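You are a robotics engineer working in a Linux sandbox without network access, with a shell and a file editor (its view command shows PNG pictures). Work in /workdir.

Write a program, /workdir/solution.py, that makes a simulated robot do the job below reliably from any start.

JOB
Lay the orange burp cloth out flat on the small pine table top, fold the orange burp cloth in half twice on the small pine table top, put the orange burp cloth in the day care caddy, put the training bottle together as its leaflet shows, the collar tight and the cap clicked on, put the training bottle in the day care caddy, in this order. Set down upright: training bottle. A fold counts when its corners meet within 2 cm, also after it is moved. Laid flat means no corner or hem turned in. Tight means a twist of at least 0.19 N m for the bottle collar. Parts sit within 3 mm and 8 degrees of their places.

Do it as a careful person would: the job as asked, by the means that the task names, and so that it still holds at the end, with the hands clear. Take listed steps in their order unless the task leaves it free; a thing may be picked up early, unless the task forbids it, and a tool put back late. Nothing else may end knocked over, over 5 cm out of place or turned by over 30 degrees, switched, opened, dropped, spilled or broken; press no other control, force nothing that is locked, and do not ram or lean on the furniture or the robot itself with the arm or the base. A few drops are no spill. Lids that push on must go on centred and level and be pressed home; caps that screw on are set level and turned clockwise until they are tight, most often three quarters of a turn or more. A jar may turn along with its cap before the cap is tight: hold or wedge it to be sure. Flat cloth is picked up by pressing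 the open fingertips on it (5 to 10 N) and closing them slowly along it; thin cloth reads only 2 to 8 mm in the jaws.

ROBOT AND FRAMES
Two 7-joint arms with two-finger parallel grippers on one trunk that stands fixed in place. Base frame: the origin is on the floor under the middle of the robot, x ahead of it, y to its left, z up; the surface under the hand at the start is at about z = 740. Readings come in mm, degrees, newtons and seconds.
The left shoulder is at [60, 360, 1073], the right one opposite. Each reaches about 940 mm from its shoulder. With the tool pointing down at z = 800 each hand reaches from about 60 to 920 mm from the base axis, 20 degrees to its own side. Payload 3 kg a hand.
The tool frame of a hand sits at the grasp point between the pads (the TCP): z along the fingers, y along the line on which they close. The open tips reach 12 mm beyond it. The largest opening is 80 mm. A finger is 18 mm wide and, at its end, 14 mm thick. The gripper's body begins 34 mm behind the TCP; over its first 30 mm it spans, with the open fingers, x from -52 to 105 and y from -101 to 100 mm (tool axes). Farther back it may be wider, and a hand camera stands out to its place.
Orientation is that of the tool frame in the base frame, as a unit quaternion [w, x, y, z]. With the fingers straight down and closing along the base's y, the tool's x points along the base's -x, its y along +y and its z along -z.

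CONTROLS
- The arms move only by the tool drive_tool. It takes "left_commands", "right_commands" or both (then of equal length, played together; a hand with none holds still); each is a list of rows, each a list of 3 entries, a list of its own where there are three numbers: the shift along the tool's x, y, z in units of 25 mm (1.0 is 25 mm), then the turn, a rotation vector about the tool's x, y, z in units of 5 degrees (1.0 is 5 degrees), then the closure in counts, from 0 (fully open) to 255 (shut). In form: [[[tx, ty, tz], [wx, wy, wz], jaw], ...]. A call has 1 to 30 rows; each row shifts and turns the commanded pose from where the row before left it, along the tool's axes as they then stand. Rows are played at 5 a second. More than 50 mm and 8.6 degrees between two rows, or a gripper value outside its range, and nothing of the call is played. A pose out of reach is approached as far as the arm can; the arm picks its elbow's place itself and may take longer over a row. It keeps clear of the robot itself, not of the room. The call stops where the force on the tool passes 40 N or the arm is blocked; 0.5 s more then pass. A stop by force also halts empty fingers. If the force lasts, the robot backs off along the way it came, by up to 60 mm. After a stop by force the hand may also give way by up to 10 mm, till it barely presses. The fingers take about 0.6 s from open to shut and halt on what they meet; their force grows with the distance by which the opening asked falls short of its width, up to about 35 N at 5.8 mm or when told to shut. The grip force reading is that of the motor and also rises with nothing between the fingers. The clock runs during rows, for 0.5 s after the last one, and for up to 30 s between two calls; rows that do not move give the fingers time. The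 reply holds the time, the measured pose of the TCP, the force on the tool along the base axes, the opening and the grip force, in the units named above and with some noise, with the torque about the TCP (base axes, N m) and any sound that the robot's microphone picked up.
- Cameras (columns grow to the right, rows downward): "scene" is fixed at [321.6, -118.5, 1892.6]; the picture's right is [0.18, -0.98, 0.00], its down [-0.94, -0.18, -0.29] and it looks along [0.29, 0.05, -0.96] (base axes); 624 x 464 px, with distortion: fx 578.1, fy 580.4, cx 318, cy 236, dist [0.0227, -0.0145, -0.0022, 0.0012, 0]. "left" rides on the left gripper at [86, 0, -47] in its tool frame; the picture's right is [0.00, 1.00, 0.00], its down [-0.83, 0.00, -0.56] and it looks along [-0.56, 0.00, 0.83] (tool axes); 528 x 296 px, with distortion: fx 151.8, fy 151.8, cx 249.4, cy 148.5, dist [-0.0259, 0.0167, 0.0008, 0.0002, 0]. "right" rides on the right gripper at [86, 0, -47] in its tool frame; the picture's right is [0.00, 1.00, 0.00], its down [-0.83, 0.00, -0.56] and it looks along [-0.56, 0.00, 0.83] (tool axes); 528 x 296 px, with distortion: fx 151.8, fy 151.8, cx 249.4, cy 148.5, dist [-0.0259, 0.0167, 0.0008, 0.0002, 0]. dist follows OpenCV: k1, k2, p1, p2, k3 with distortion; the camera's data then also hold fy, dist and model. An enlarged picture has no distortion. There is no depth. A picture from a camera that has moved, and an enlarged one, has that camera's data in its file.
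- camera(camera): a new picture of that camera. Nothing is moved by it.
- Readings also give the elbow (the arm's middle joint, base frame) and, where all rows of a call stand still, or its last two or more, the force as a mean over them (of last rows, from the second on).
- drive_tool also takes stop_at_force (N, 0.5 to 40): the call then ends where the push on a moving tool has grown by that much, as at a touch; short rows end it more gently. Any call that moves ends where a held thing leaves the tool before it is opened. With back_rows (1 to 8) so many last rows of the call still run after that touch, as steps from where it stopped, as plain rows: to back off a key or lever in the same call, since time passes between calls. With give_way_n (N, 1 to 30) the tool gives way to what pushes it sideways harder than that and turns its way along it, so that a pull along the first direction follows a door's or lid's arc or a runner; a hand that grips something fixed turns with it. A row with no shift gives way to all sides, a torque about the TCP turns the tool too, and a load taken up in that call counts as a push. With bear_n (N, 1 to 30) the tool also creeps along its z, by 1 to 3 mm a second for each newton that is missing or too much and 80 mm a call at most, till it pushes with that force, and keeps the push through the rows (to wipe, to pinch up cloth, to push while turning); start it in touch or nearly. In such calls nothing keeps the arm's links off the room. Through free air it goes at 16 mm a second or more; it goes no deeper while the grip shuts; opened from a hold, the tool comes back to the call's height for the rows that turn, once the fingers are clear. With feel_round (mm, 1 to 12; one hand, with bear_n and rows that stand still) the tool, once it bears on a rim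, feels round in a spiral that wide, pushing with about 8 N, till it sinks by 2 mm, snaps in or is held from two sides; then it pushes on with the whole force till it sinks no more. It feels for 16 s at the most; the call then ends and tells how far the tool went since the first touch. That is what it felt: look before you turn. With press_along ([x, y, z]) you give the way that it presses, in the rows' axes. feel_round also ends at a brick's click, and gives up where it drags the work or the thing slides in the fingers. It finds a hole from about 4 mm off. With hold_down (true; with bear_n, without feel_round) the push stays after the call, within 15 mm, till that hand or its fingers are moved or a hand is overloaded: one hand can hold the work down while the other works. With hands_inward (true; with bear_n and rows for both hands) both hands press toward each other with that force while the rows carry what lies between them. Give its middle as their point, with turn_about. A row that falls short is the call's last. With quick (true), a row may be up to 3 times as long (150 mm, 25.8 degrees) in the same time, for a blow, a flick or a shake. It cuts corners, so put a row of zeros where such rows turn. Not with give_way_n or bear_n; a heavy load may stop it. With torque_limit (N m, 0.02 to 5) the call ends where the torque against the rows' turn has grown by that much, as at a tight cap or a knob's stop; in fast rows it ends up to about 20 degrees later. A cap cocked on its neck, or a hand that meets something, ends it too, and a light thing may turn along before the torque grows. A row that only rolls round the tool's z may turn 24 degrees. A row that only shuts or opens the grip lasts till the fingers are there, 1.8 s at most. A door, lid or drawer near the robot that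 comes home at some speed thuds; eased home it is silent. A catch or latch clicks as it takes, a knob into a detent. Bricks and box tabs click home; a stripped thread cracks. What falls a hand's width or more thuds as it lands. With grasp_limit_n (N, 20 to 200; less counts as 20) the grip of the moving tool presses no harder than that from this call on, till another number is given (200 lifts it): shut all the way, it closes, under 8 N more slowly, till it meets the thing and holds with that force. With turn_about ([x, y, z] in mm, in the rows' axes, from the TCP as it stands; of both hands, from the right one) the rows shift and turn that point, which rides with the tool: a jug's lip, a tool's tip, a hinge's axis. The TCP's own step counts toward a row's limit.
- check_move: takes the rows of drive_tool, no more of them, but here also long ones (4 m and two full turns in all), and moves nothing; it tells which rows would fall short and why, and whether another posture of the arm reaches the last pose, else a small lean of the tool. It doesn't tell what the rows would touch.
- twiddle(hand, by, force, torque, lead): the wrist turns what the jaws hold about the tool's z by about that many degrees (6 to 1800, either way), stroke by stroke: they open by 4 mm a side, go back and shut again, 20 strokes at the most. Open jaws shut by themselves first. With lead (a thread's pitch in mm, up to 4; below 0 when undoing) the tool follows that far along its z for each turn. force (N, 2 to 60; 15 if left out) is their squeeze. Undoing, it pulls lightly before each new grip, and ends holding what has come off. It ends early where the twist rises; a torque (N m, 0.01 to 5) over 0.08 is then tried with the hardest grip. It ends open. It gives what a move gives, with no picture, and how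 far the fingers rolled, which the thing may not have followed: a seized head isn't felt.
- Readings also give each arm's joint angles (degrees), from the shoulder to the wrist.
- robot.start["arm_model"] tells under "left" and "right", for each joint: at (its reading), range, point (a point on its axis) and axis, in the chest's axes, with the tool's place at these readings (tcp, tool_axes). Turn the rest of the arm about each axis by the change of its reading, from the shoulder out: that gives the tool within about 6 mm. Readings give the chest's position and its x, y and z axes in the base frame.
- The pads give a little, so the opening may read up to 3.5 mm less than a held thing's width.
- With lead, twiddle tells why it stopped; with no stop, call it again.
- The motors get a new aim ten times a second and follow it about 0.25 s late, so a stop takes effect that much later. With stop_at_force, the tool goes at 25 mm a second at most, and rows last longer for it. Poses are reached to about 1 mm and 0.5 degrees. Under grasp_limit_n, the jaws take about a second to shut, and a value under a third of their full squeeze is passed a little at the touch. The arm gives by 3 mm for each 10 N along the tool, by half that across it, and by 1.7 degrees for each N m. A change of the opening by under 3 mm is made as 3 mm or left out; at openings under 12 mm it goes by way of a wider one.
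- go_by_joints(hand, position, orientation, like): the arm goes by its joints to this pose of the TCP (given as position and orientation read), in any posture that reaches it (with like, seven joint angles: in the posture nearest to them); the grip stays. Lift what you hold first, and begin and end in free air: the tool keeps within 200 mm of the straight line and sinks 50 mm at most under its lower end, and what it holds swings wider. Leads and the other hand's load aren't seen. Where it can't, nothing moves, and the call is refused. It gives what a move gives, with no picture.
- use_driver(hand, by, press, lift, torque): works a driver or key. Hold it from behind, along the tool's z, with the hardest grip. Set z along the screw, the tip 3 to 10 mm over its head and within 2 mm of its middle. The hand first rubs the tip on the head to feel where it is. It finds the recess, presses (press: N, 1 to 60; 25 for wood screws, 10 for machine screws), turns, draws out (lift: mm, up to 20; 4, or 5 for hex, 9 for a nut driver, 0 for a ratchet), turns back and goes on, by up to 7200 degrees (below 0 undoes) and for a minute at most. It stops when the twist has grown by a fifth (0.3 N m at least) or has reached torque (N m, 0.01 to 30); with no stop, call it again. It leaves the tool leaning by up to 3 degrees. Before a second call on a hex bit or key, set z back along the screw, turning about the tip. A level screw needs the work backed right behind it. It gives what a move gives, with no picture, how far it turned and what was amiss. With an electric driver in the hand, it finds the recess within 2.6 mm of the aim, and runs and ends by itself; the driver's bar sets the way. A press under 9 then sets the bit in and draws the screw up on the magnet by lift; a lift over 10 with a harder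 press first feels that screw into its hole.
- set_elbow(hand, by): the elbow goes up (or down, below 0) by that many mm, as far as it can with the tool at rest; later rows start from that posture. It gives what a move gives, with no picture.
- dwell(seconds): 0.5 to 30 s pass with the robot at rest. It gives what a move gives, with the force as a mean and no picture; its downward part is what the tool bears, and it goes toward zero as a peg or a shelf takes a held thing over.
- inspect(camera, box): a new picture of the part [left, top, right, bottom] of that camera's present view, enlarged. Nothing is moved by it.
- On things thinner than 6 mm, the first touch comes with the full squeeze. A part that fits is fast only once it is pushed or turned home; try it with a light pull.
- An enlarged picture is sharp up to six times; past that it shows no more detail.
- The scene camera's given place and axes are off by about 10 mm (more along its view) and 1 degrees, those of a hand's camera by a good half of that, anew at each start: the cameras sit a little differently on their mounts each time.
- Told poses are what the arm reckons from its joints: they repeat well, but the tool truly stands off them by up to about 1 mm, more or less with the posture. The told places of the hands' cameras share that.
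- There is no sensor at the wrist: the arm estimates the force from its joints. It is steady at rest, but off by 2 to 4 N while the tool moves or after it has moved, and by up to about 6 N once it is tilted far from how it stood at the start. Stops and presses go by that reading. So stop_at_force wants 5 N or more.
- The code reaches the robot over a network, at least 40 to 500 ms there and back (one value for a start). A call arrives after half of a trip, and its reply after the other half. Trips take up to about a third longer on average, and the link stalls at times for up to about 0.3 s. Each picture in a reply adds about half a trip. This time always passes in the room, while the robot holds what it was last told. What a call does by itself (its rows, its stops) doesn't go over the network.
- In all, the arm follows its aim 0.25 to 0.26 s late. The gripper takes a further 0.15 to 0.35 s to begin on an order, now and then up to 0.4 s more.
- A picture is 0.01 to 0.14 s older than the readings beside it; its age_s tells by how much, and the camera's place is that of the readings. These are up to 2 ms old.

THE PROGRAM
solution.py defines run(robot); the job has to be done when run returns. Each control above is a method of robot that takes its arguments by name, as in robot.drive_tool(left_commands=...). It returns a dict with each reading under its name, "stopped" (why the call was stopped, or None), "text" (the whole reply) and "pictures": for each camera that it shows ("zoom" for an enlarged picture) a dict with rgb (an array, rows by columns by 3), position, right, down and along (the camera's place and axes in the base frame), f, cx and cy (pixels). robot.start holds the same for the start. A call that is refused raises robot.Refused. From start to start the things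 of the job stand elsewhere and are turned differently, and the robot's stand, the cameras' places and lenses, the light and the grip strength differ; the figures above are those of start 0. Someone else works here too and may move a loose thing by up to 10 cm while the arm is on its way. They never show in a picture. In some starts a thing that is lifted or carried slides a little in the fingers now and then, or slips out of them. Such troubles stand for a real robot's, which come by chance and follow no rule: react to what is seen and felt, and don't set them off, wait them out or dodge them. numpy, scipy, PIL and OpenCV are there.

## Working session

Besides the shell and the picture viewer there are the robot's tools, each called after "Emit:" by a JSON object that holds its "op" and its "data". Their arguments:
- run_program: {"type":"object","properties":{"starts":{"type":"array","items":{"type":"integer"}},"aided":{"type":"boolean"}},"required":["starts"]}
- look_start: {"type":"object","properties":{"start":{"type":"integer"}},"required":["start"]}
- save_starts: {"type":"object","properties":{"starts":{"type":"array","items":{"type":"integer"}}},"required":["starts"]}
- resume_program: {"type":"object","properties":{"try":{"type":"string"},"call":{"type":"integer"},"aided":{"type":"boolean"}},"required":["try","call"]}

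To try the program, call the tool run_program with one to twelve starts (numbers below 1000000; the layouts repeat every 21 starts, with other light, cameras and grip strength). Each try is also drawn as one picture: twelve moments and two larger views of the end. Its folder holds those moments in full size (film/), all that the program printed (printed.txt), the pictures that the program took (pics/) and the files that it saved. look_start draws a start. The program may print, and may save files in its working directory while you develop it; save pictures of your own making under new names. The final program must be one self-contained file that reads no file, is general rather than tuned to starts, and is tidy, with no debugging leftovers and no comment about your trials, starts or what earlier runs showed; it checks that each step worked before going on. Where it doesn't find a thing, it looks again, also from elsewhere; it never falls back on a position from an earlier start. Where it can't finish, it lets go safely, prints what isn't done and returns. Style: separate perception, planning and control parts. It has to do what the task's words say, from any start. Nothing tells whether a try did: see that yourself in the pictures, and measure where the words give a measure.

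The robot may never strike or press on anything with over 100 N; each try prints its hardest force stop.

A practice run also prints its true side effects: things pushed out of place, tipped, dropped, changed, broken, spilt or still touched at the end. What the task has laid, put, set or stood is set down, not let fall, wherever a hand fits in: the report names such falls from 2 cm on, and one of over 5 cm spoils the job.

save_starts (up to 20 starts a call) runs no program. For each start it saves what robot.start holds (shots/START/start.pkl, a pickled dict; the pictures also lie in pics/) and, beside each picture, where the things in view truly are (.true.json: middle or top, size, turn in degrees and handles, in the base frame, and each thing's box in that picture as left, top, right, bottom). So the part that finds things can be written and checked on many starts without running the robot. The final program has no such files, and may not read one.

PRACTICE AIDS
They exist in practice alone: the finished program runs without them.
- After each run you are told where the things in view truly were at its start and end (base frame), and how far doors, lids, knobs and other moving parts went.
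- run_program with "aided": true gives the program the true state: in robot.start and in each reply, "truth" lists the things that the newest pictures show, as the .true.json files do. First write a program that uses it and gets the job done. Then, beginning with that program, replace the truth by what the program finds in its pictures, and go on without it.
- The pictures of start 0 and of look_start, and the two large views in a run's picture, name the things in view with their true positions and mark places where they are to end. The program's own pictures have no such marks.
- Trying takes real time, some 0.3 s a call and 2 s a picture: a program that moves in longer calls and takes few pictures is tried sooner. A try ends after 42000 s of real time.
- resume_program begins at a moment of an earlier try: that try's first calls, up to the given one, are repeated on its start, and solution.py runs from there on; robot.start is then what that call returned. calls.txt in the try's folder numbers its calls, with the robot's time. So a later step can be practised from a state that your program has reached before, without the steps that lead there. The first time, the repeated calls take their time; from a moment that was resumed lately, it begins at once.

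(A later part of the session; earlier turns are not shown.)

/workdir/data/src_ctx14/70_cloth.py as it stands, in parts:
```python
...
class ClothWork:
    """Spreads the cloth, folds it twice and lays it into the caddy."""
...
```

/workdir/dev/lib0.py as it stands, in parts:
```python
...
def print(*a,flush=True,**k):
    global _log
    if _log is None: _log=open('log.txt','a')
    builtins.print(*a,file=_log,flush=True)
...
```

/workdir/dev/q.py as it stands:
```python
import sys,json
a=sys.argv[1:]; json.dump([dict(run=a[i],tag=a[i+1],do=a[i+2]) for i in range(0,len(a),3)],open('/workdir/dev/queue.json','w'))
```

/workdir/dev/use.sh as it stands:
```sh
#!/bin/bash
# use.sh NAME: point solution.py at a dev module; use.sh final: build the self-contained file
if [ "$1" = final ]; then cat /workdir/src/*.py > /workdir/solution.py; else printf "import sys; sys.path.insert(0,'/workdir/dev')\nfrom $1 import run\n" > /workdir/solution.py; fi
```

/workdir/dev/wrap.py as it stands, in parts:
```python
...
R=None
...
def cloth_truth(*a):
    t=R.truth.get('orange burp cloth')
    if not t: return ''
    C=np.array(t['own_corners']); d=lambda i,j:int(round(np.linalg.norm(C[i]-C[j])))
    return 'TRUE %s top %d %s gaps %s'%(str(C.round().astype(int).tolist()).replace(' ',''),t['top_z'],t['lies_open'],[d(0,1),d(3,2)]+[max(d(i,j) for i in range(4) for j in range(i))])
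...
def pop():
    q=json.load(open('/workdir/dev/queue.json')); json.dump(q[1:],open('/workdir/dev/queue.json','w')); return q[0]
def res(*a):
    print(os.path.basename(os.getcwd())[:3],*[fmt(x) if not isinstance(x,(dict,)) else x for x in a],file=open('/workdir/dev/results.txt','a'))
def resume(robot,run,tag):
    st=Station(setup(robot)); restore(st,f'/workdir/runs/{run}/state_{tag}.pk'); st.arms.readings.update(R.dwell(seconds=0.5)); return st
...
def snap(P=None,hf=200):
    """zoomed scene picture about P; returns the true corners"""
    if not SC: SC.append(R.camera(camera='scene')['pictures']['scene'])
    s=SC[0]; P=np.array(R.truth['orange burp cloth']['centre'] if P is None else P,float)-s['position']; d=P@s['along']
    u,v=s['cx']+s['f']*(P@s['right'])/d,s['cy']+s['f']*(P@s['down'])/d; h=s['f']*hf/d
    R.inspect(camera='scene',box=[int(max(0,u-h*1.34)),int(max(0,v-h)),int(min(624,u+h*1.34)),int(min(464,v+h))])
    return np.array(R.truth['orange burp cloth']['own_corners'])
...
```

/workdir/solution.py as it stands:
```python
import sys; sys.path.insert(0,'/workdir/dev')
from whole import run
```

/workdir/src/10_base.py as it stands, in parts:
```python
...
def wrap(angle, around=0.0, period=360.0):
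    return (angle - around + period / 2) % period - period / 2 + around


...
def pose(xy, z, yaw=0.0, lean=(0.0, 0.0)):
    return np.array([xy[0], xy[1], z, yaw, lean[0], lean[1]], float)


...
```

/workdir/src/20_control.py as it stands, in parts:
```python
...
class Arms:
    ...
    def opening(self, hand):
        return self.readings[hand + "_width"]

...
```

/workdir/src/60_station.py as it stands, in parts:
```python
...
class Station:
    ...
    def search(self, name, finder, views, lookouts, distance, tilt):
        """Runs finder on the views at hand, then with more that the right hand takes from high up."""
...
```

View /workdir/view/a.png

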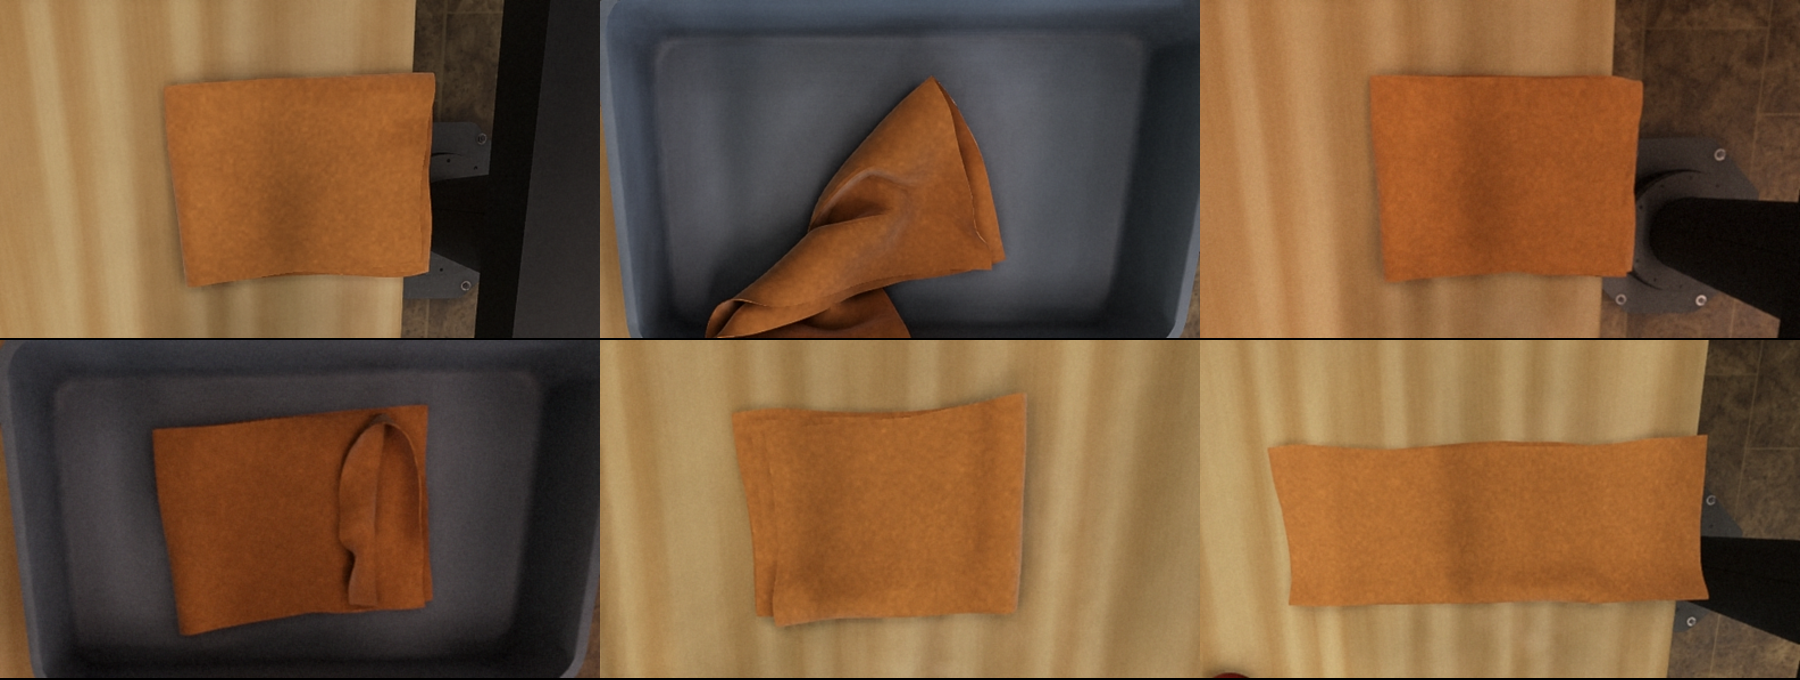

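```bash
cd /workdir && cat > dev/fs.py <<'E'
import glob,re,sys,json,numpy as np
for d in sorted(sum([glob.glob('/workdir/runs/%s*'%a) for a in sys.argv[1:]],[])):
    try: L=open(d+'/steps.log').read().split('\n'); CL={l.split()[0]:l for l in open(d+'/calls.log') if l[0].isdigit()}
    except Exception: continue
    out=[]; C=None
    for l in L:
        if m:=re.search(r'TRUE (\[\[\S+\]\])',l):
            C=np.array(json.loads(m[1])); b=re.search(r'Box\[[^]]*\]\[([^]]*)\]',l); size=b and [float(x) for x in b[1].split()]
        if m:=re.search(r'turn_to_edge .*-> (\S+)',l):
            out.append('| oh %4.1f'%float(m[1])+(' len %d/%d'%(size[0],np.linalg.norm(C[1]-C[2])) if ' 90.00 ' in l else '')); Ce=C
        if m:=re.match(r'(\d+) scoop (\S+)',l):
            n=int(m[1]); out.append('in[%s]'%','.join('%d'%(float(m[2])-x) for x in Ce[:,0] if x<float(m[2])+60))
            out+=[''.join(re.search(r' (w\S+) (g\d+)',CL[str(k)]).groups()) for k in(n,n+1) if str(k) in CL and ' w' in CL[str(k)]]
        if re.search(r' (fold_again|pack) ->',l) and C is not None:
            r=(C[2:]-C[:2].mean(0))[:,:2].round().astype(int); out.append('=> %3d,%3d %3d,%3d G%d'%(*r.ravel(),max(np.linalg.norm(a-b) for a in C for b in C))); C=None
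    if out: print(d[-12:].replace('_start',' '),*out)
E
python dev/fs.py 115 116 117 131 142 | cut -c1-200
```

```text
115 222 | oh 13.4 len 387/368 in[2,5] w2.2g34 w2.2g34 =>  -8, -1   8, -2 G16 | oh 21.1 in[9,10,4,18] w4.6g34 w3.1g34 =>   6,  0  -8,  2 G14 =>   6,  0  -8,  2 G14
115 224 | oh 11.6 len 381/374 in[11,11] w3.0g25 w2.2g25 =>  -8,  4  -4, -2 G10 | oh 18.0 in[17,19,11,15] w3.3g25 w3.3g25 =>  10, -3   6,  5 G11
115 226 | oh 14.5 len 378/373 in[-27,-26] w29.9g0 w79.9g0 | oh 14.1 in[-29,-28] w29.9g0 w79.9g0 | oh 13.3 in[-30,-29] w29.9g0 w79.9g0
115 229 | oh 12.2 len 384/373 in[7,7] w2.8g42 w2.0g41 => -11,  0   1, -4 G12 | oh 21.7 in[19,19,11,21] w4.0g42 w3.2g42 =>  12, -7   2, -2 G15 =>  12, -7   2, -2 G15
115 233 | oh 16.1 len 388/372 in[5,6] w3.8g12 w2.5g8 => -12,  6   2,  4 G13 | oh 22.1 in[13,14,3,16] w4.2g31 w3.0g31 =>  15, -6   1, -5 G16 =>  15, -6   1, -5 G16
115 238 | oh 15.6 len 362/363 in[-37,-36] w30.0g0 w79.8g0 | oh 12.9 in[-42,-41] w30.0g0 w79.8g0 | oh 13.5 in[-43,-42] w30.0g0 w80.2g0
115 239 | oh 14.7 len 387/371 in[3,4] w2.3g30 w2.3g30 => -12,  2  -3, -2 G12 | oh 19.0 in[15,15,4,13] w4.1g30 w3.2g30 =>  13, -2   3,  0 G13 =>  13, -2   3,  0 G13
115 242 | oh 12.3 len 384/377 in[11,11] w2.4g43 w2.4g44 =>   2,  6   6,  2 G9 | oh 21.2 in[12,14,16,21] w3.2g44 w2.8g44 =>  -2, -4  -8, -2 G8 =>  -2, -4  -8, -2 G8
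115 251 | oh 14.2 len 387/371 in[-1,-2] w30.1g0 w80.0g0 | oh 15.0 in[0,-1] w30.1g0 w79.7g0 | oh 12.7 in[-2,-6] w30.1g0 w80.0g0
116 217 | oh 11.1 len 391/371 in[6,6] w3.2g11 w2.4g8 =>  -8,  4   7, -1 G15 | oh 21.2 in[15,16,9,22] w3.2g35 w3.2g36 =>   7, -4  -7, -3 G14 =>   7, -4  -7, -3 G14
116 218 | oh 12.4 len 385/372 in[9,8] w3.1g25 w2.2g25 =>  -6, 10   2,  6 G12 | oh 19.0 in[19,18,12,20] w4.2g26 w3.3g26 =>  11, -8   3, -6 G14 =>  11, -8   3, -6 G14
116 219 | oh 12.7 len 374/369 in[7,9] w2.7g34 w2.2g34 => -12, -6   4, -7 G16 | oh 18.0 in[15,16,4,19] w3.5g34 w3.0g35 =>  12,  5  -2,  5 G15 =>  12,  5  -2,  5 G15
116 224 | oh 11.7 len 385/370 in[7,7] w3.7g25 w2.2g25 => -12,  7  -1,  2 G14 | oh 21.6 in[20,20,11,20] w3.3g24 w3.3g25 =>  11, -6   3, -3 G13 =>  11, -6   3, -3 G13
116 225 | oh 11.9 len 381/372 in[8,10] w2.6g28 w2.2g29 =>  -7,  6   8,  0 G16 | oh 20.6 in[6,10,2,16] w4.2g28 w3.2g29 =>   8, -4  -8,  0 G15 =>   8, -4  -8,  0 G15
116 231 | oh 13.6 len 385/373 in[12,12] w2.2g29 w2.2g28 =>   0,  4   3, -3 G7 | oh 18.5 in[15,14,13,18] w4.5g28 w3.0g28 =>   4, -4  -1,  2 G8 =>   4, -4  -1,  2 G8
116 232 | oh 12.8 len 386/374 in[8,7] w3.4g29 w2.2g30 =>  -6,  5   8,  0 G13 | oh 19.6 in[8,9,4,16] w4.5g29 w3.1g29 =>   3, -3  -9, -1 G12
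116 235 | oh 11.0 len 383/372 in[7,9] w2.3g14 w2.3g14 => -13,  4   3,  0 G16 | oh 20.9 in[15,16,4,18] w3.4g35 w3.1g36 =>  12, -6  -5, -4 G17 =>  12, -6  -5, -4 G17
116 236 | oh 12.1 len 383/372
116 238 | oh 11.2 len 384/376 in[7,7] w3.4g27 w2.3g26 =>  -2,  2  11, -4 G15 | oh 21.7 in[8,10,7,19] w4.9g27 w3.0g27 =>   2,  0 -10,  4 G13 =>   2,  0 -10,  4 G13
116 251 | oh 11.4 len 392/371 in[6,8] w2.6g41 w2.2g42 => -10,  2   4, -2 G15 | oh 20.0 in[15,16,6,20] w3.2g42 w3.2g42 =>  10,  0  -6,  2 G15 =>  10,  0  -6,  2 G15
117 226 | oh 12.2 len 387/372 in[9,10] w3.6g30 w2.2g29 =>  -6,  6   5,  0 G13 | oh 19.8 in[12,14,8,18] w4.0g30 w3.2g29 =>   3, -6  -8, -2 G11 =>   3, -6  -8, -2 G11
117 232 | oh 11.9 len 382/371 in[7,8] w2.5g30 w2.2g30 =>  -6,  2  10,  0 G16 | oh 21.4 in[10,12,5,21] w4.4g30 w3.1g29 =>   6,  0 -10,  0 G16
117 236 | oh 12.5 len 382/377 in[12,10] w2.2g38 w2.2g39 =>   8,  6   8, -4 G11 | oh 18.6 in[9,10,16,17] w2.8g39 w2.8g39 =>  -3, -6  -5,  4 G9
117 237 | oh 12.1 len 384/372 in[7,6] w3.3g29 w2.3g28 =>  -7,  5   8,  1 G15 | oh 20.1 in[9,9,2,16] w5.0g29 w3.0g29 =>   6, -4 -10, -2 G15 =>   6, -4 -10, -2 G15
117 240 | oh 11.9 len 379/378 in[13,14] w2.2g31 w2.2g32 => -10, 12  -5,  9 G16 | oh 19.4 in[21,22,12,18] w3.1g31 w3.1g31 =>  12,-11   7, -7 G16 =>  12,-11   7, -7 G16
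117 241 | oh 13.0 len 385/375 in[8,7] w2.2g37 w2.2g38 =>  -4,  6   4,  0 G9 | oh 19.5 in[12,14,10,17] w3.4g37 w3.1g38 =>   0, -7  -6,  0 G9 =>   0, -7  -6,  0 G9
117 243 | oh 13.4 len 389/372 in[11,10] w2.3g32 w2.2g32 =>  -8,  9  -6, -2 G12 | oh 20.1 in[19,20,13,15] w3.2g32 w3.2g31 =>  10, -7   8,  2 G13 =>  10, -7   8,  2 G13
117 244 | oh 12.5 len 385/372 in[9,9] w3.6g25 w2.3g24 =>  -8,  0   4, -2 G13 | oh 19.9 in[15,15,9,19] w3.4g24 w3.2g25 =>   5,  0  -5,  2 G10 =>   5,  0  -5,  2 G10
117 245 | oh 13.4 len 387/370 in[9,11] w2.3g28 w2.3g28 => -12,  8  -7,  0 G15 | oh 20.8 in[22,22,13,18] w3.0g28 w3.0g29 =>  12, -8   6,  2 G14 =>  12, -8   6,  2 G14
117 249 | oh 16.5 len 385/370 in[14,12] w2.2g26 w2.2g26 =>   0,  8   2, -2 G9 | oh 21.1 in[13,15,15,15] w4.0g27 w3.2g26 =>   4, -5   4,  2 G7
131 252 | oh 12.9 len 385/374 in[10,10] w3.1g42 w2.1g42 => -10,  8   4,  5 G15 | oh 21.8 in[12,13,4,18] w3.1g43 w2.9g42 =>   8, -9  -6, -9 G14
131 253 | oh 11.1 len 384/371 in[7,8] w3.0g28 w2.3g29 =>  -6,  6   9,  0 G16 | oh 21.4 in[10,12,6,20] w4.6g29 w3.0g28 =>   6, -4 -10, -2 G15 =>   6, -4 -10, -2 G15
131 254 | oh 11.3 len 384/373 in[8,11] w3.1g31 w2.0g31 => -10,  3   6,  1 G16 | oh 19.3 in[15,15,7,21] w3.4g31 w3.1g30 =>   7, -3  -8, -3 G15 =>   7, -3  -8, -3 G15
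131 255 | oh 13.7 len 386/373 in[9,11] w2.3g40 w2.3g40 => -10,  9  -4,  0 G14 | oh 22.4 in[20,20,12,17] w3.5g39 w3.2g40 =>   8,-10   6, -2 G13 =>   8,-10   6, -2 G13
131 256 | oh 11.8 len 379/371 in[6,8] w2.7g44 w2.0g45 =>  -8,  6   7,  4 G15 | oh 18.3 in[8,10,2,17] w3.6g45 w3.1g44 =>   6, -4  -9, -4 G15 =>   6, -4  -9, -4 G15
131 257 | oh 13.6 len 389/371 in[9,8] w2.3g26 w2.3g27 =>   4, 13   6,  3 G14 | oh 21.1 in[14,14,17,19] w3.6g26 w3.0g27 =>  -6,-12  -8, -4 G13 =>  -6,-12  -8, -4 G13
131 258 | oh 11.9 len 384/371 in[6,7] w3.0g39 w2.3g39 =>  -9, -1   6, -4 G15 | oh 22.1 in[15,17,7,21] w3.0g39 w3.0g39 =>   9,  4  -7,  4 G16 =>   9,  4  -7,  4 G16
131 259 | oh 11.1 len 386/372 in[8,6] w3.1g9 w2.4g8 =>  -6,  6   8,  0 G15 | oh 20.0 in[12,13,7,20] w4.6g26 w3.2g26 =>   6, -4  -9, -2 G15 =>   6, -4  -9, -2 G15
131 260 | oh 11.7 len 381/373 in[12,13] w2.4g26 w2.4g25 =>   0,  6   4, -2 G9 | oh 20.6 in[15,15,16,19] w3.6g25 w3.1g26 =>   0, -4  -2,  2 G5 =>   0, -4  -2,  2 G5
131 261 | oh 12.5 len 389/374 in[8,8] w2.3g39 w2.3g39 => -14,  7  -4,  3 G15 | oh 17.1 in[17,18,6,15] w3.5g39 w3.1g39 =>  12, -9   4, -4 G16 =>  12, -9   4, -4 G16
131 262 | oh 13.7 len 382/377 in[11,9] w2.2g41 w2.2g41 =>   4,  6   4,  0 G7 | oh 18.7 in[10,11,14,14] w3.1g41 w3.0g41 =>   0, -6  -2,  0 G6 =>   0, -6  -2,  0 G6
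131 263 | oh 13.5 len 386/370 in[7,7] w2.4g28 w2.4g29 =>   2, 10   6,  0 G12 | oh 18.9 in[12,13,14,17] w4.2g29 w3.1g28 =>   2, -9  -3, -2 G11
142 252 | oh 12.1 len 384/375 in[13,13] w2.1g42 w2.1g43 => -18,  0  -8, -4 G18 | oh 22.3 in[23,23,8,16] w3.6g42 w3.1g43 =>  67, -2   8,  4 G70 =>  67, -2   8,  4 G70
142 263 | oh 12.1 len 387/373 in[8,6] w2.4g28 w2.4g29 => -11,  9  -7,  2 G14 | oh 17.7 in[18,19,9,13] w2.4g7 w2.4g6
142 264 | oh 13.0 len 391/370 in[6,7] w2.4g34 w2.1g35 => -22, 11 -12,  4 G25 | oh 20.9 in[20,21,1,10] w3.1g34 w3.1g34 =>  21,-10  10, -4 G23 =>  21,-10  10, -4 G23
142 265 | oh 12.0 len 390/371 in[6,7] w3.6g13 w2.4g9 =>  -7,  1   8, -3 G15 | oh 18.7 in[12,14,6,21] w4.1g39 w2.9g39 =>   6,  2  -9,  4 G15 =>   6,  2  -9,  4 G15
142 267 | oh 11.1 len 380/376 in[11,11] w2.6g32 w2.2g33 =>  -5,  4   5, -5 G13 | oh 19.2 in[12,15,9,19] w3.6g32 w3.1g32 =>   4, -1  -6,  5 G11
142 268 | oh 11.5 len 385/371 in[6,6] w3.4g26 w2.2g26 =>  -9, 11  -4,  3 G15 | oh 21.0 in[21,21,14,18] w3.1g26 w3.1g26 =>   9,-10   6, -2 G14 =>   9,-10   6, -2 G14
142 269 | oh 12.4 len 387/374 in[10,9] w2.3g44 w2.0g45 => -14,  2  -3, -5 G17 | oh 19.2 in[19,20,7,17] w3.1g44 w3.1g44 =>  13,  1   6,  8 G15 =>  13,  1   6,  8 G15
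142 270 | oh 11.3 len 382/374 in[10,8] w2.2g32 w2.2g33 =>   6,  8   8,  0 G11 | oh 18.5 in[10,11,15,18] w3.2g33 w2.9g33 =>  -2, -8  -6, -2 G9 =>  -2, -8  -6, -2 G9
142 271 | oh 11.3 len 385/370 in[6,7] w2.7g12 w2.3g12 =>  -9,  6   5,  2 G14 | oh 21.7 in[15,17,8,21] w3.2g28 w3.2g28 =>  10, -4  -6, -4 G16 =>  10, -4  -6, -4 G16
142 272 | oh 12.7 len 392/371 in[6,9] w2.9g39 w2.1g40 =>  -9,  7   8,  5 G17 | oh 20.3 in[10,13,3,19] w3.8g39 w3.0g40 =>   6, -6  -8, -5 G15 =>   6, -6  -8, -5 G15
142 273 | oh 11.6 len 391/370 in[6,7] w2.9g27 w2.2g26 =>  -4,  6  12,  2 G17 | oh 20.7 in[6,7,3,18] w4.6g26 w3.1g27 =>   6, -4 -10, -3 G16 =>   6, -4 -10, -3 G16
```

```bash
cd /workdir && cat > dev/cl.py <<'E'
"""resume experiments on the cloth"""
from wrap import *
import wrap
from PIL import Image
def run(robot):
    q=pop(); st=resume(robot,q['run'],q['tag']); c=ClothWork(st); R=wrap.R; a=st.arms; P=[]
    def pic(cam='right',box=(130,110,400,296)):
        P.append(Image.fromarray(R.inspect(camera=cam,box=list(box))['pictures']['zoom']['rgb'])); res(len(P),a.pose(RIGHT)[:3],a.opening(RIGHT),a.readings['right_grasp_force'],cloth_truth())
    def sc(hf=130):
        snap(None,hf); P.append(Image.fromarray(R.last['pictures']['zoom']['rgb']))
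    try: exec(q['do'],dict(globals(),st=st,c=c,a=a,R=R,pic=pic,sc=sc,P=P))
    finally:
        if P:
            W=Image.new('RGB',(1800,340*((len(P)+2)//3)))
            for i,im in enumerate(P): im.thumbnail((600,338)); W.paste(im,(i%3*600,i//3*340))
            W.save('/workdir/view/%s.png'%q['run'][-3:])
E
grep -n "class Proxy" -A32 dev/devlib.py; dev/use.sh cl; python dev/q.py 142_start252 fold2 "
a.asked_opening[RIGHT]=0; pic(); a.set_opening([RIGHT],44.); pic(); p=a.pose(RIGHT)
for dx in (-14,-28,-42):
    a.try_move({RIGHT:[at_height(shifted(p,dx=dx),769)]},step=7.); pic()
st.lift([RIGHT],40); pic()" 142_start263 fold2 "
a.asked_opening[RIGHT]=0; pic(); a.set_opening([RIGHT],0.,rows=3); pic(); a.set_opening([RIGHT],15.,rows=3); pic(); a.set_opening([RIGHT],0.,rows=3); pic(); st.lift([RIGHT],40); pic()"
```

```text
11:class Proxy:
12-    def __init__(s,robot):
13-        s.r=robot; s.start=robot.start; s.Refused=robot.Refused; s.truth={}; s.n=0; s.last=robot.start; s.note(robot.start); s.f=open('calls.log','a'); s.g=open('moves.pk','ab')
14-    def note(s,r):
15-        for t in r.get('truth') or []: s.truth[t['name']]=t
16-    def __getattr__(s,name):
17-        fn=getattr(s.r,name)
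18-        def call(**k):
19-            r=fn(**k); s.n+=1; s.note(r)
20-            if name!='check_move': s.last=r
21-            if name in('drive_tool','go_by_joints'): pickle.dump((s.n,name,k,{a:b for a,b in r.items() if a not in('pictures','truth')}),s.g); s.g.flush()
22-            hs=[h for h in('left','right') if (h+'_commands' in k or k.get('hand')==h) and h+'_position' in r]
23-            extra=[l[:130] for l in r['text'].split('\n') if not l.startswith(('left_','right_','time','chest','stops so far'))] if name in('drive_tool','go_by_joints') else ''
24-            print(s.n,r.get('time'),name,{a:b for a,b in k.items() if not a.endswith(('commands','position','orientation','like'))} or '',*[f"{h[0]}[{len(k.get(h+'_commands',[]))}] {r[h+'_position']} F{r[h+'_force']} Tz{r[h+'_ft_torque'][2]} w{r[h+'_width']} g{r[h+'_grasp_force']} E{[int(v) for v in r[h+'_elbow']]}"+(" J%s"%[round(v) for v in r[h+'_joint angles']] if h=='right' else '') for h in hs],extra or '',file=s.f,flush=True)
25-            return r
26-        return call
```

Emit:
{"op": "resume_program", "data": {"try": "142_start252", "call": 326, "aided": true}}

```text
start 252: the program ran to its end; ended at 499 s after 13 calls; force stops 0; side effects: none; picture: runs/143_start252/film.png
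truly, at the start (base frame, mm): orange burp cloth middle [529.0, -68.0, 751.0], its own corners [[441.0, -174.0, 741.0], [679.0, -225.0, 745.0], [620.0, 39.0, 741.0], [379.0, 89.0, 742.0]], 60% lying open; small pine table top top [710.0, -82.0, 740.0], turned 90.0 degrees; day caddy top [570.0, -395.0, 744.0], turned -90.0 degrees; training bottle middle [588.0, 118.0, 789.0], turned 34.0 degrees; name band middle [740.0, 122.0, 749.0], turned 53.0 degrees; handle ring middle [458.0, 172.0, 757.0], turned 69.0 degrees; air vent middle [418.0, 339.0, 751.0], turned -42.0 degrees; bottle nipple middle [567.0, 296.0, 758.0], turned 58.0 degrees; bottle collar middle [659.0, 233.0, 752.0], turned 110.0 degrees; travel cap middle [829.0, 279.0, 761.0], turned -152.0 degrees; day care caddy middle [570.0, -395.0, 770.0], turned -90.0 degrees; chocolate chip blondie middle [610.0, 483.0, 754.0], turned -93.0 degrees; lemon bar middle [500.0, 483.0, 754.0], turned -89.0 degrees; small baking sheet middle [555.0, 520.0, 746.0], turned -90.0 degrees
truly, at the end (base frame, mm): orange burp cloth middle [568.0, -391.0, 747.0], its own corners [[465.0, -336.0, 745.0], [465.0, -337.0, 745.0], [537.0, -337.0, 764.0], [534.0, -333.0, 764.0]], 27% lying open; small pine table top top [710.0, -82.0, 740.0], turned 90.0 degrees; day caddy top [570.0, -395.0, 744.0], turned -90.0 degrees; training bottle middle [656.0, 341.0, 789.0], turned 37.0 degrees; name band middle [740.0, 122.0, 749.0], turned 53.0 degrees; handle ring middle [456.0, 212.0, 757.0], turned 74.0 degrees; air vent middle [418.0, 339.0, 751.0], turned -42.0 degrees; bottle nipple middle [567.0, 296.0, 758.0], turned 58.0 degrees; bottle collar middle [659.0, 233.0, 752.0], turned 110.0 degrees; travel cap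 middle [829.0, 279.0, 761.0], turned -152.0 degrees; day care caddy middle [570.0, -395.0, 770.0], turned -90.0 degrees; lemon bar middle [500.0, 483.0, 754.0], turned -89.0 degrees; fudge brownie middle [500.0, 558.0, 754.0], turned -87.0 degrees; small baking sheet middle [555.0, 520.0, 746.0], turned -90.0 degrees; chocolate chip blondie middle [610.0, 483.0, 754.0], turned -93.0 degrees; raspberry bar middle [610.0, 558.0, 754.0], turned -91.0 degrees
```

Emit:
{"op": "resume_program", "data": {"try": "142_start263", "call": 287, "aided": true}}

```text
start 263: the program ran to its end; ended at 450 s after 11 calls; force stops 0; side effects: burp cloth is still touched; picture: runs/144_start263/film.png
truly, at the start (base frame, mm): orange burp cloth middle [462.0, -102.0, 751.0], its own corners [[378.0, -211.0, 741.0], [620.0, -252.0, 746.0], [548.0, 9.0, 741.0], [304.0, 48.0, 742.0]], 61% lying open; small pine table top top [610.0, -83.0, 740.0], turned 90.0 degrees; day caddy top [470.0, -395.0, 744.0], turned -90.0 degrees; training bottle middle [324.0, 375.0, 789.0], turned -84.0 degrees; name band middle [615.0, 84.0, 749.0], turned -51.0 degrees; handle ring middle [320.0, 224.0, 757.0], turned 69.0 degrees; air vent middle [414.0, 267.0, 751.0], turned 94.0 degrees; bottle nipple middle [486.0, 169.0, 758.0], turned -80.0 degrees; bottle collar middle [491.0, 271.0, 752.0], turned 68.0 degrees; travel cap middle [630.0, 255.0, 761.0], turned -152.0 degrees; bottle leaflet middle [813.0, -129.0, 873.0], turned -88.0 degrees; day care caddy middle [470.0, -395.0, 770.0], turned -90.0 degrees; chocolate chip blondie middle [510.0, 483.0, 754.0], turned -93.0 degrees
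truly, at the end (base frame, mm): orange burp cloth middle [312.0, -60.0, 753.0], its own corners [[270.0, -1.0, 802.0], [249.0, -2.0, 816.0], [300.0, -4.0, 757.0], [300.0, -1.0, 759.0]], 21% lying open; small pine table top top [610.0, -83.0, 740.0], turned 90.0 degrees; day caddy top [470.0, -395.0, 744.0], turned -90.0 degrees; training bottle middle [324.0, 375.0, 789.0], turned -84.0 degrees; name band middle [736.0, 237.0, 749.0], turned -143.0 degrees; handle ring middle [320.0, 224.0, 757.0], turned 69.0 degrees; air vent middle [414.0, 267.0, 751.0], turned 94.0 degrees; bottle nipple middle [486.0, 169.0, 758.0], turned -80.0 degrees; bottle collar middle [491.0, 271.0, 752.0], turned 68.0 degrees; travel cap middle [630.0, 255.0, 761.0], turned -152.0 degrees; lemon bar middle [400.0, 483.0, 754.0], turned -89.0 degrees; chocolate chip blondie middle [510.0, 483.0, 754.0], turned -93.0 degrees; small baking sheet middle [455.0, 520.0, 746.0], turned -90.0 degrees; fudge brownie middle [400.0, 558.0, 754.0], turned -87.0 degrees; raspberry bar middle [510.0, 558.0, 754.0], turned -91.0 degrees; day care caddy middle [470.0, -395.0, 770.0], turned -90.0 degrees
```

```bash
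cd /workdir && grep -E "^14[34]" dev/results.txt | cut -c1-150; python -c "
from PIL import Image
a,b=Image.open('view/252.png'),Image.open('view/263.png'); W=Image.new('RGB',(1800,1360)); W.paste(a,(0,0)); W.paste(b,(0,680)); W.save('view/a.png')"
```

```text
143 1 [ 533.2 -381.3  772.6] 3.10 42.90 TRUE [[527,-334,791],[522,-336,791],[551,-341,784],[551,-338,786]] top 791 0.22 gaps [5, 4, 30]
143 2 [ 533.6 -381.7  773.9] 44.50 0.00 TRUE [[505,-336,782],[504,-337,781],[555,-337,769],[550,-334,770]] top 782 0.25 gaps [2, 6, 52]
143 3 [ 517.9 -380.9  764.2] 43.50 0.60 TRUE [[491,-335,775],[487,-337,772],[542,-340,768],[539,-335,769]] top 775 0.25 gaps [5, 6, 55]
143 4 [ 506.  -381.4  769.4] 43.50 0.00 TRUE [[475,-336,767],[473,-337,765],[528,-347,778],[526,-338,777]] top 778 0.26 gaps [3, 9, 57]
143 5 [ 491.5 -382.5  769.2] 43.50 0.00 TRUE [[465,-337,745],[465,-338,745],[510,-355,779],[508,-349,784]] top 784 0.27 gaps [1, 8, 59]
143 6 [ 491.5 -382.3  809.2] 43.50 0.10 TRUE [[465,-336,745],[465,-337,745],[537,-337,763],[534,-333,764]] top 764 0.27 gaps [1, 5, 74]
144 1 [253.4 -46.  757.9] 2.40 6.90 TRUE [[251,1,760],[248,1,768],[287,-5,748],[282,1,753]] top 773 0.23 gaps [9, 9, 44]
144 2 [253.4 -46.  757.9] 2.40 7.20 TRUE [[251,1,760],[248,1,768],[287,-5,748],[282,1,753]] top 773 0.23 gaps [9, 9, 44]
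144 3 [253.1 -46.1 759. ] 15.40 0.00 TRUE [[267,2,768],[247,1,774],[287,-5,750],[283,1,753]] top 774 0.23 gaps [21, 8, 47]
144 4 [253.1 -46.1 759.2] 2.40 9.50 TRUE [[267,-1,767],[248,-4,779],[300,-1,752],[296,2,755]] top 779 0.23 gaps [23, 6, 59]
144 5 [253.5 -46.6 799.2] 2.40 8.70 TRUE [[270,-1,802],[249,-2,816],[300,-4,757],[300,-1,759]] top 816 0.21 gaps [25, 4, 78]
```

View /workdir/view/a.png

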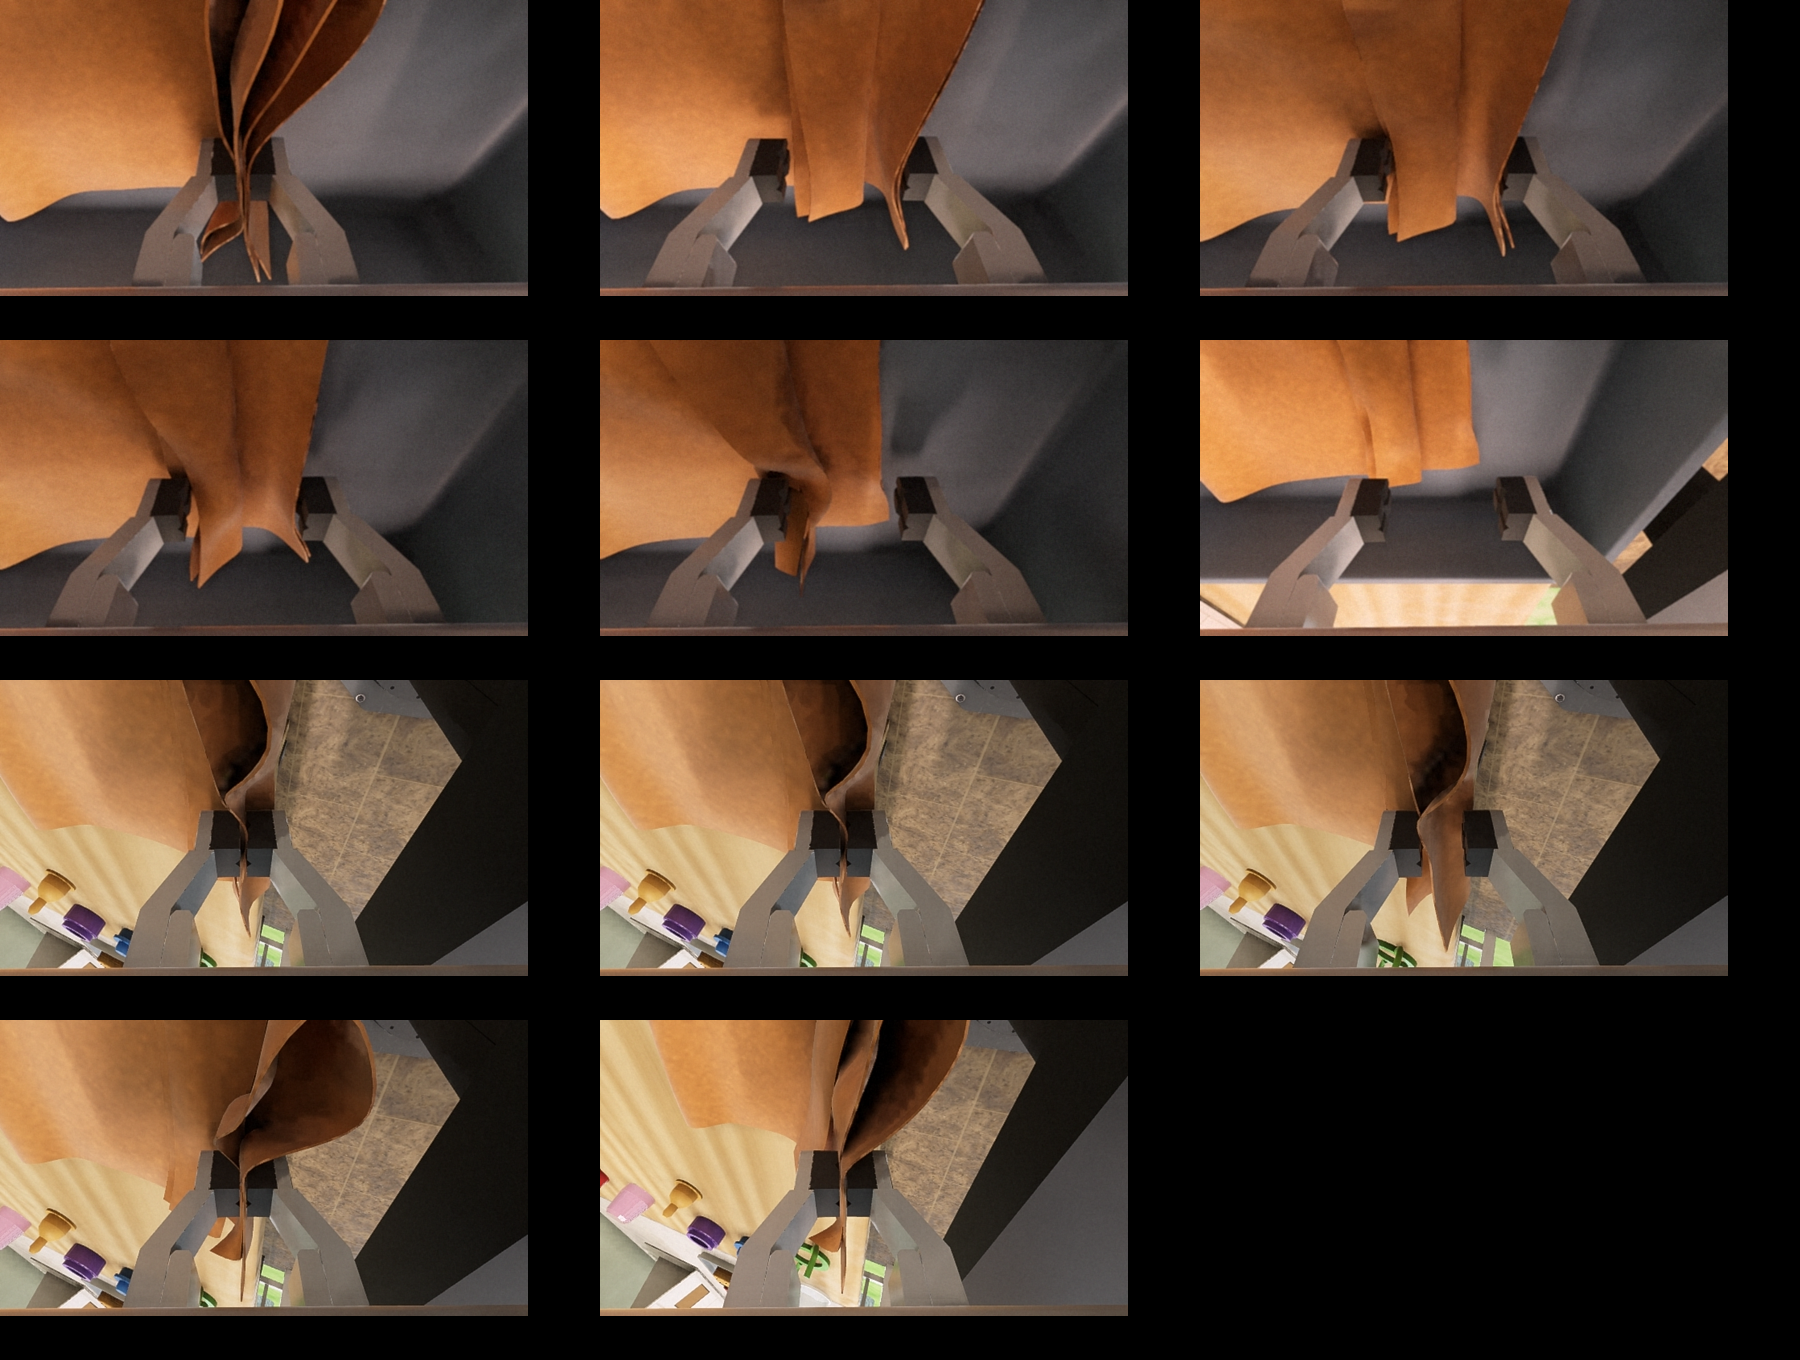

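```bash
cd /workdir && cat > dev/fs2.py <<'E'
import glob,re,sys,json,numpy as np
rows=[]
for d in sorted(sum([glob.glob('/workdir/runs/%s*'%a) for a in sys.argv[1:]],[])):
    try: L=open(d+'/steps.log').read().split('\n'); CL={l.split()[0]:l for l in open(d+'/calls.log') if l[0].isdigit()}
    except Exception: continue
    for l in L:
        if m:=re.search(r'(\[\[\S+\]\]) TRUE (\[\[\S+\]\])',l): S,C=(np.array(json.loads(x)) for x in m.groups())
        if m:=re.search(r'turn_to_edge 90.*-> (\S+)',l): oh=float(m[1]); C0,S0=C,S
        if m:=re.match(r'(\d+) scoop (\S+)',l): n=int(m[1]); fr=float(m[2])
        if re.search(r' fold_again ->',l):
            pos=[np.array(json.loads(re.search(r'\] (\[[^]]*\]) F',CL[str(n+k)])[1])) for k in (0,1,3)]
            w=float(re.search(r' w(\S+)',CL[str(n)])[1]); f=C0[:2,0].mean()
            rows.append([int(d[-3:]),oh,fr-C0[2:,0].mean(),w*10,S0[1,0]-f,pos[0][0]-fr,pos[0][2]-740,pos[1][0]-f,pos[1][2]-740,pos[2][2]-740,C[:2,0].mean()-f,C[2,0]-f,C[3,0]-f,C[2,0]-C[:2,0].mean(),C[3,0]-C[:2,0].mean()])
rows=np.array(rows); rows=rows[np.argsort(rows[:,-1]+rows[:,-2])]
print(*['%5s'%x for x in 'start oh in w seen gx gz relx relz swz low c2 c3 d2 d3'.split()])
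for r in rows[::int(1)]: print(*['%5.0f'%x for x in r])
E
python dev/fs2.py 117 131 142
```

```text
start    oh    in     w  seen    gx    gz  relx  relz   swz   low    c2    c3    d2    d3
  264    13     7    24    -2     5    21   -28    19    17    17    -6     6   -22   -12
  252    12    13    21    -2     4    18   -27    24    24    13    -5     5   -18    -8
  245    13    10    23    -2     3    19   -27    23    24    12     0     6   -12    -7
  263    12     7    24    -4     6    20   -28    22    21    12     0     4   -11    -7
  261    12     8    23     0     5    21   -26    21    19    12    -2     8   -14    -4
  269    12    10    23    -2     3    19   -26    23    22     8    -6     6   -14    -3
  240    12    14    22    -2     4    20   -25    21    22    12     2     8   -10    -5
  255    14    11    23    -2     4    19   -28    23    22    10    -1     6   -10    -4
  268    12     7    34    -1     3    18   -24    22    22    13     4     9    -9    -4
  243    13    11    23    -2     4    20   -27    23    21     8     0     2    -8    -6
  252    13    10    31    -0     4    19   -26    22    21     1   -10     6   -10     4
  271    11     7    27    -2     3    18   -24    24    24     2    -6     8    -9     5
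  244    12     9    36    -2     2    19   -26    22    22     1    -8     6    -8     4
  258    12     7    30    -2     3    19   -26    22    22     0    -8     6    -9     6
  254    11    10    31    -2     4    18   -25    24    24     0   -10     6   -10     6
  226    12    10    36     0     3    19   -24    21    21     2    -4     7    -6     5
  272    13     8    29    -0     3    18   -26    23    23    -0   -10     8    -9     8
  256    12     7    27    -2     3    18   -26    24    24     0    -8     8    -8     7
  241    13     8    22    -4     4    18   -28    25    24     4     0     8    -4     4
  267    11    11    26    -2     4    18   -24    24    23     2    -2     8    -5     5
  265    12     7    36    -4     3    17   -27    25    24    -2   -10     6    -7     8
  237    12     7    33    -3     3    18   -26    24    23    -2    -9     6    -7     8
  249    16    13    22     0     4    19   -28    24    24     0     1     2     0     2
  253    11     8    30    -1     4    18   -24    24    24    -1    -7     8    -6     9
  232    12     8    25    -2     2    17   -26    25    24    -3   -10     6    -6    10
  259    11     7    31     0     3    18   -23    24    23     0    -5     9    -6     8
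  260    12    13    24    -1     4    19   -25    24    23     0     1     5     0     4
  273    12     7    29    -2     2    18   -25    25    24    -5   -10     6    -4    12
  262    14    11    22    -4     4    19   -30    23    22    -3     0     2     4     4
  263    14     7    24    -2     5    20   -28    24    24    -3    -0     2     2     6
  257    14     9    23    -4     4    19   -29    23    22    -3     0     2     4     6
  270    11    10    22    -2     5    19   -26    24    23    -3     3     5     6     8
  236    12    11    22    -2     4    19   -27    23    23    -5     2     4     8     8
```

```bash
cd /workdir && code='
a.asked_opening[RIGHT]=0; B=(0,0,528,296); pic(box=B)
goal=np.array([FX-OH-11, held[1]-3, TABLE_Z+16]); way=plan_second_fold(held,goal); mid=way[2]+(way[3]-way[2])*0.7
for w in ([way[0],way[1]],[way[2],mid],[way[3],way[4]]):
    a.try_move({RIGHT:w},step=16.,turn=7.); pic(box=B)
a.set_opening([RIGHT],50.,rows=2); pic(box=B); a.try_move({RIGHT:[shifted(a.pose(RIGHT),dx=48)]},step=7.); pic(box=B)'
python dev/q.py 142_start264 fold1 "held=np.array([358,-126.6,745.]);FX=712;OH=13$code" 142_start252 fold1 "held=np.array([357.5,-115.4,745.]);FX=710;OH=12$code"
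```

```text
(no output)
```

Emit:
{"op": "resume_program", "data": {"try": "142_start264", "call": 270, "aided": true}}

```text
start 264: the program ran to its end; ended at 454 s after 12 calls; force stops 0; side effects: none; picture: runs/145_start264/film.png
truly, at the start (base frame, mm): orange burp cloth middle [585.0, -121.0, 751.0], its own corners [[493.0, -222.0, 741.0], [731.0, -282.0, 746.0], [679.0, -16.0, 741.0], [439.0, 41.0, 742.0]], 61% lying open; small pine table top top [710.0, -132.0, 740.0], turned 90.0 degrees; day caddy top [570.0, -445.0, 744.0], turned -90.0 degrees; training bottle middle [559.0, 125.0, 789.0], turned -122.0 degrees; name band middle [785.0, 65.0, 749.0], turned -173.0 degrees; handle ring middle [436.0, 135.0, 757.0], turned 164.0 degrees; air vent middle [631.0, 283.0, 751.0], turned -68.0 degrees; bottle nipple middle [504.0, 237.0, 758.0], turned 50.0 degrees; bottle collar middle [869.0, 213.0, 752.0], turned -157.0 degrees; travel cap middle [679.0, 85.0, 761.0], turned 44.0 degrees; day care caddy middle [570.0, -445.0, 770.0], turned -90.0 degrees; chocolate chip blondie middle [610.0, 433.0, 754.0], turned -93.0 degrees; lemon bar middle [500.0, 433.0, 754.0], turned -89.0 degrees
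truly, at the end (base frame, mm): orange burp cloth middle [626.0, -113.0, 743.0], its own corners [[717.0, -174.0, 741.0], [718.0, -172.0, 741.0], [711.0, -175.0, 744.0], [721.0, -183.0, 743.0]], 27% lying open; small pine table top top [710.0, -132.0, 740.0], turned 90.0 degrees; day caddy top [570.0, -445.0, 744.0], turned -90.0 degrees; training bottle middle [704.0, 212.0, 789.0], turned -120.0 degrees; name band middle [785.0, 65.0, 749.0], turned -173.0 degrees; handle ring middle [414.0, 160.0, 757.0], turned 166.0 degrees; air vent middle [631.0, 283.0, 751.0], turned -68.0 degrees; bottle nipple middle [504.0, 237.0, 758.0], turned 50.0 degrees; bottle collar middle [869.0, 213.0, 752.0], turned -157.0 degrees; travel cap middle [592.0, 130.0, 761.0], turned 45.0 degrees; bottle leaflet middle [943.0, -128.0, 873.0], turned -91.0 degrees; lemon bar middle [500.0, 433.0, 754.0], turned -89.0 degrees; day care caddy middle [570.0, -445.0, 770.0], turned -90.0 degrees; fudge brownie middle [500.0, 508.0, 754.0], turned -87.0 degrees; small baking sheet middle [555.0, 470.0, 746.0], turned -90.0 degrees; chocolate chip blondie middle [610.0, 433.0, 754.0], turned -93.0 degrees
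```

Emit:
{"op": "resume_program", "data": {"try": "142_start252", "call": 240, "aided": true}}

```text
start 252: the program ran to its end; ended at 363 s after 12 calls; force stops 0; side effects: none; picture: runs/146_start252/film.png
truly, at the start (base frame, mm): orange burp cloth middle [529.0, -68.0, 751.0], its own corners [[441.0, -174.0, 741.0], [679.0, -225.0, 745.0], [620.0, 39.0, 741.0], [379.0, 89.0, 742.0]], 60% lying open; small pine table top top [710.0, -82.0, 740.0], turned 90.0 degrees; day caddy top [570.0, -395.0, 744.0], turned -90.0 degrees; training bottle middle [588.0, 118.0, 789.0], turned 34.0 degrees; name band middle [740.0, 122.0, 749.0], turned 53.0 degrees; handle ring middle [458.0, 172.0, 757.0], turned 69.0 degrees; air vent middle [418.0, 339.0, 751.0], turned -42.0 degrees; bottle nipple middle [567.0, 296.0, 758.0], turned 58.0 degrees; bottle collar middle [659.0, 233.0, 752.0], turned 110.0 degrees; travel cap middle [829.0, 279.0, 761.0], turned -152.0 degrees; day care caddy middle [570.0, -395.0, 770.0], turned -90.0 degrees; chocolate chip blondie middle [610.0, 483.0, 754.0], turned -93.0 degrees; lemon bar middle [500.0, 483.0, 754.0], turned -89.0 degrees; small baking sheet middle [555.0, 520.0, 746.0], turned -90.0 degrees
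truly, at the end (base frame, mm): orange burp cloth middle [625.0, -114.0, 743.0], its own corners [[715.0, -180.0, 742.0], [715.0, -178.0, 741.0], [710.0, -170.0, 746.0], [720.0, -174.0, 744.0]], 27% lying open; small pine table top top [710.0, -82.0, 740.0], turned 90.0 degrees; day caddy top [570.0, -395.0, 744.0], turned -90.0 degrees; training bottle middle [656.0, 341.0, 789.0], turned 37.0 degrees; name band middle [740.0, 122.0, 749.0], turned 53.0 degrees; handle ring middle [456.0, 212.0, 757.0], turned 74.0 degrees; air vent middle [418.0, 339.0, 751.0], turned -42.0 degrees; bottle nipple middle [567.0, 296.0, 758.0], turned 58.0 degrees; bottle collar middle [659.0, 233.0, 752.0], turned 110.0 degrees; travel cap middle [829.0, 279.0, 761.0], turned -152.0 degrees; bottle leaflet middle [922.0, -21.0, 873.0], turned -92.0 degrees; day care caddy middle [570.0, -395.0, 770.0], turned -90.0 degrees; lemon bar middle [500.0, 483.0, 754.0], turned -89.0 degrees; fudge brownie middle [500.0, 558.0, 754.0], turned -87.0 degrees; small baking sheet middle [555.0, 520.0, 746.0], turned -90.0 degrees; chocolate chip blondie middle [610.0, 483.0, 754.0], turned -93.0 degrees
```

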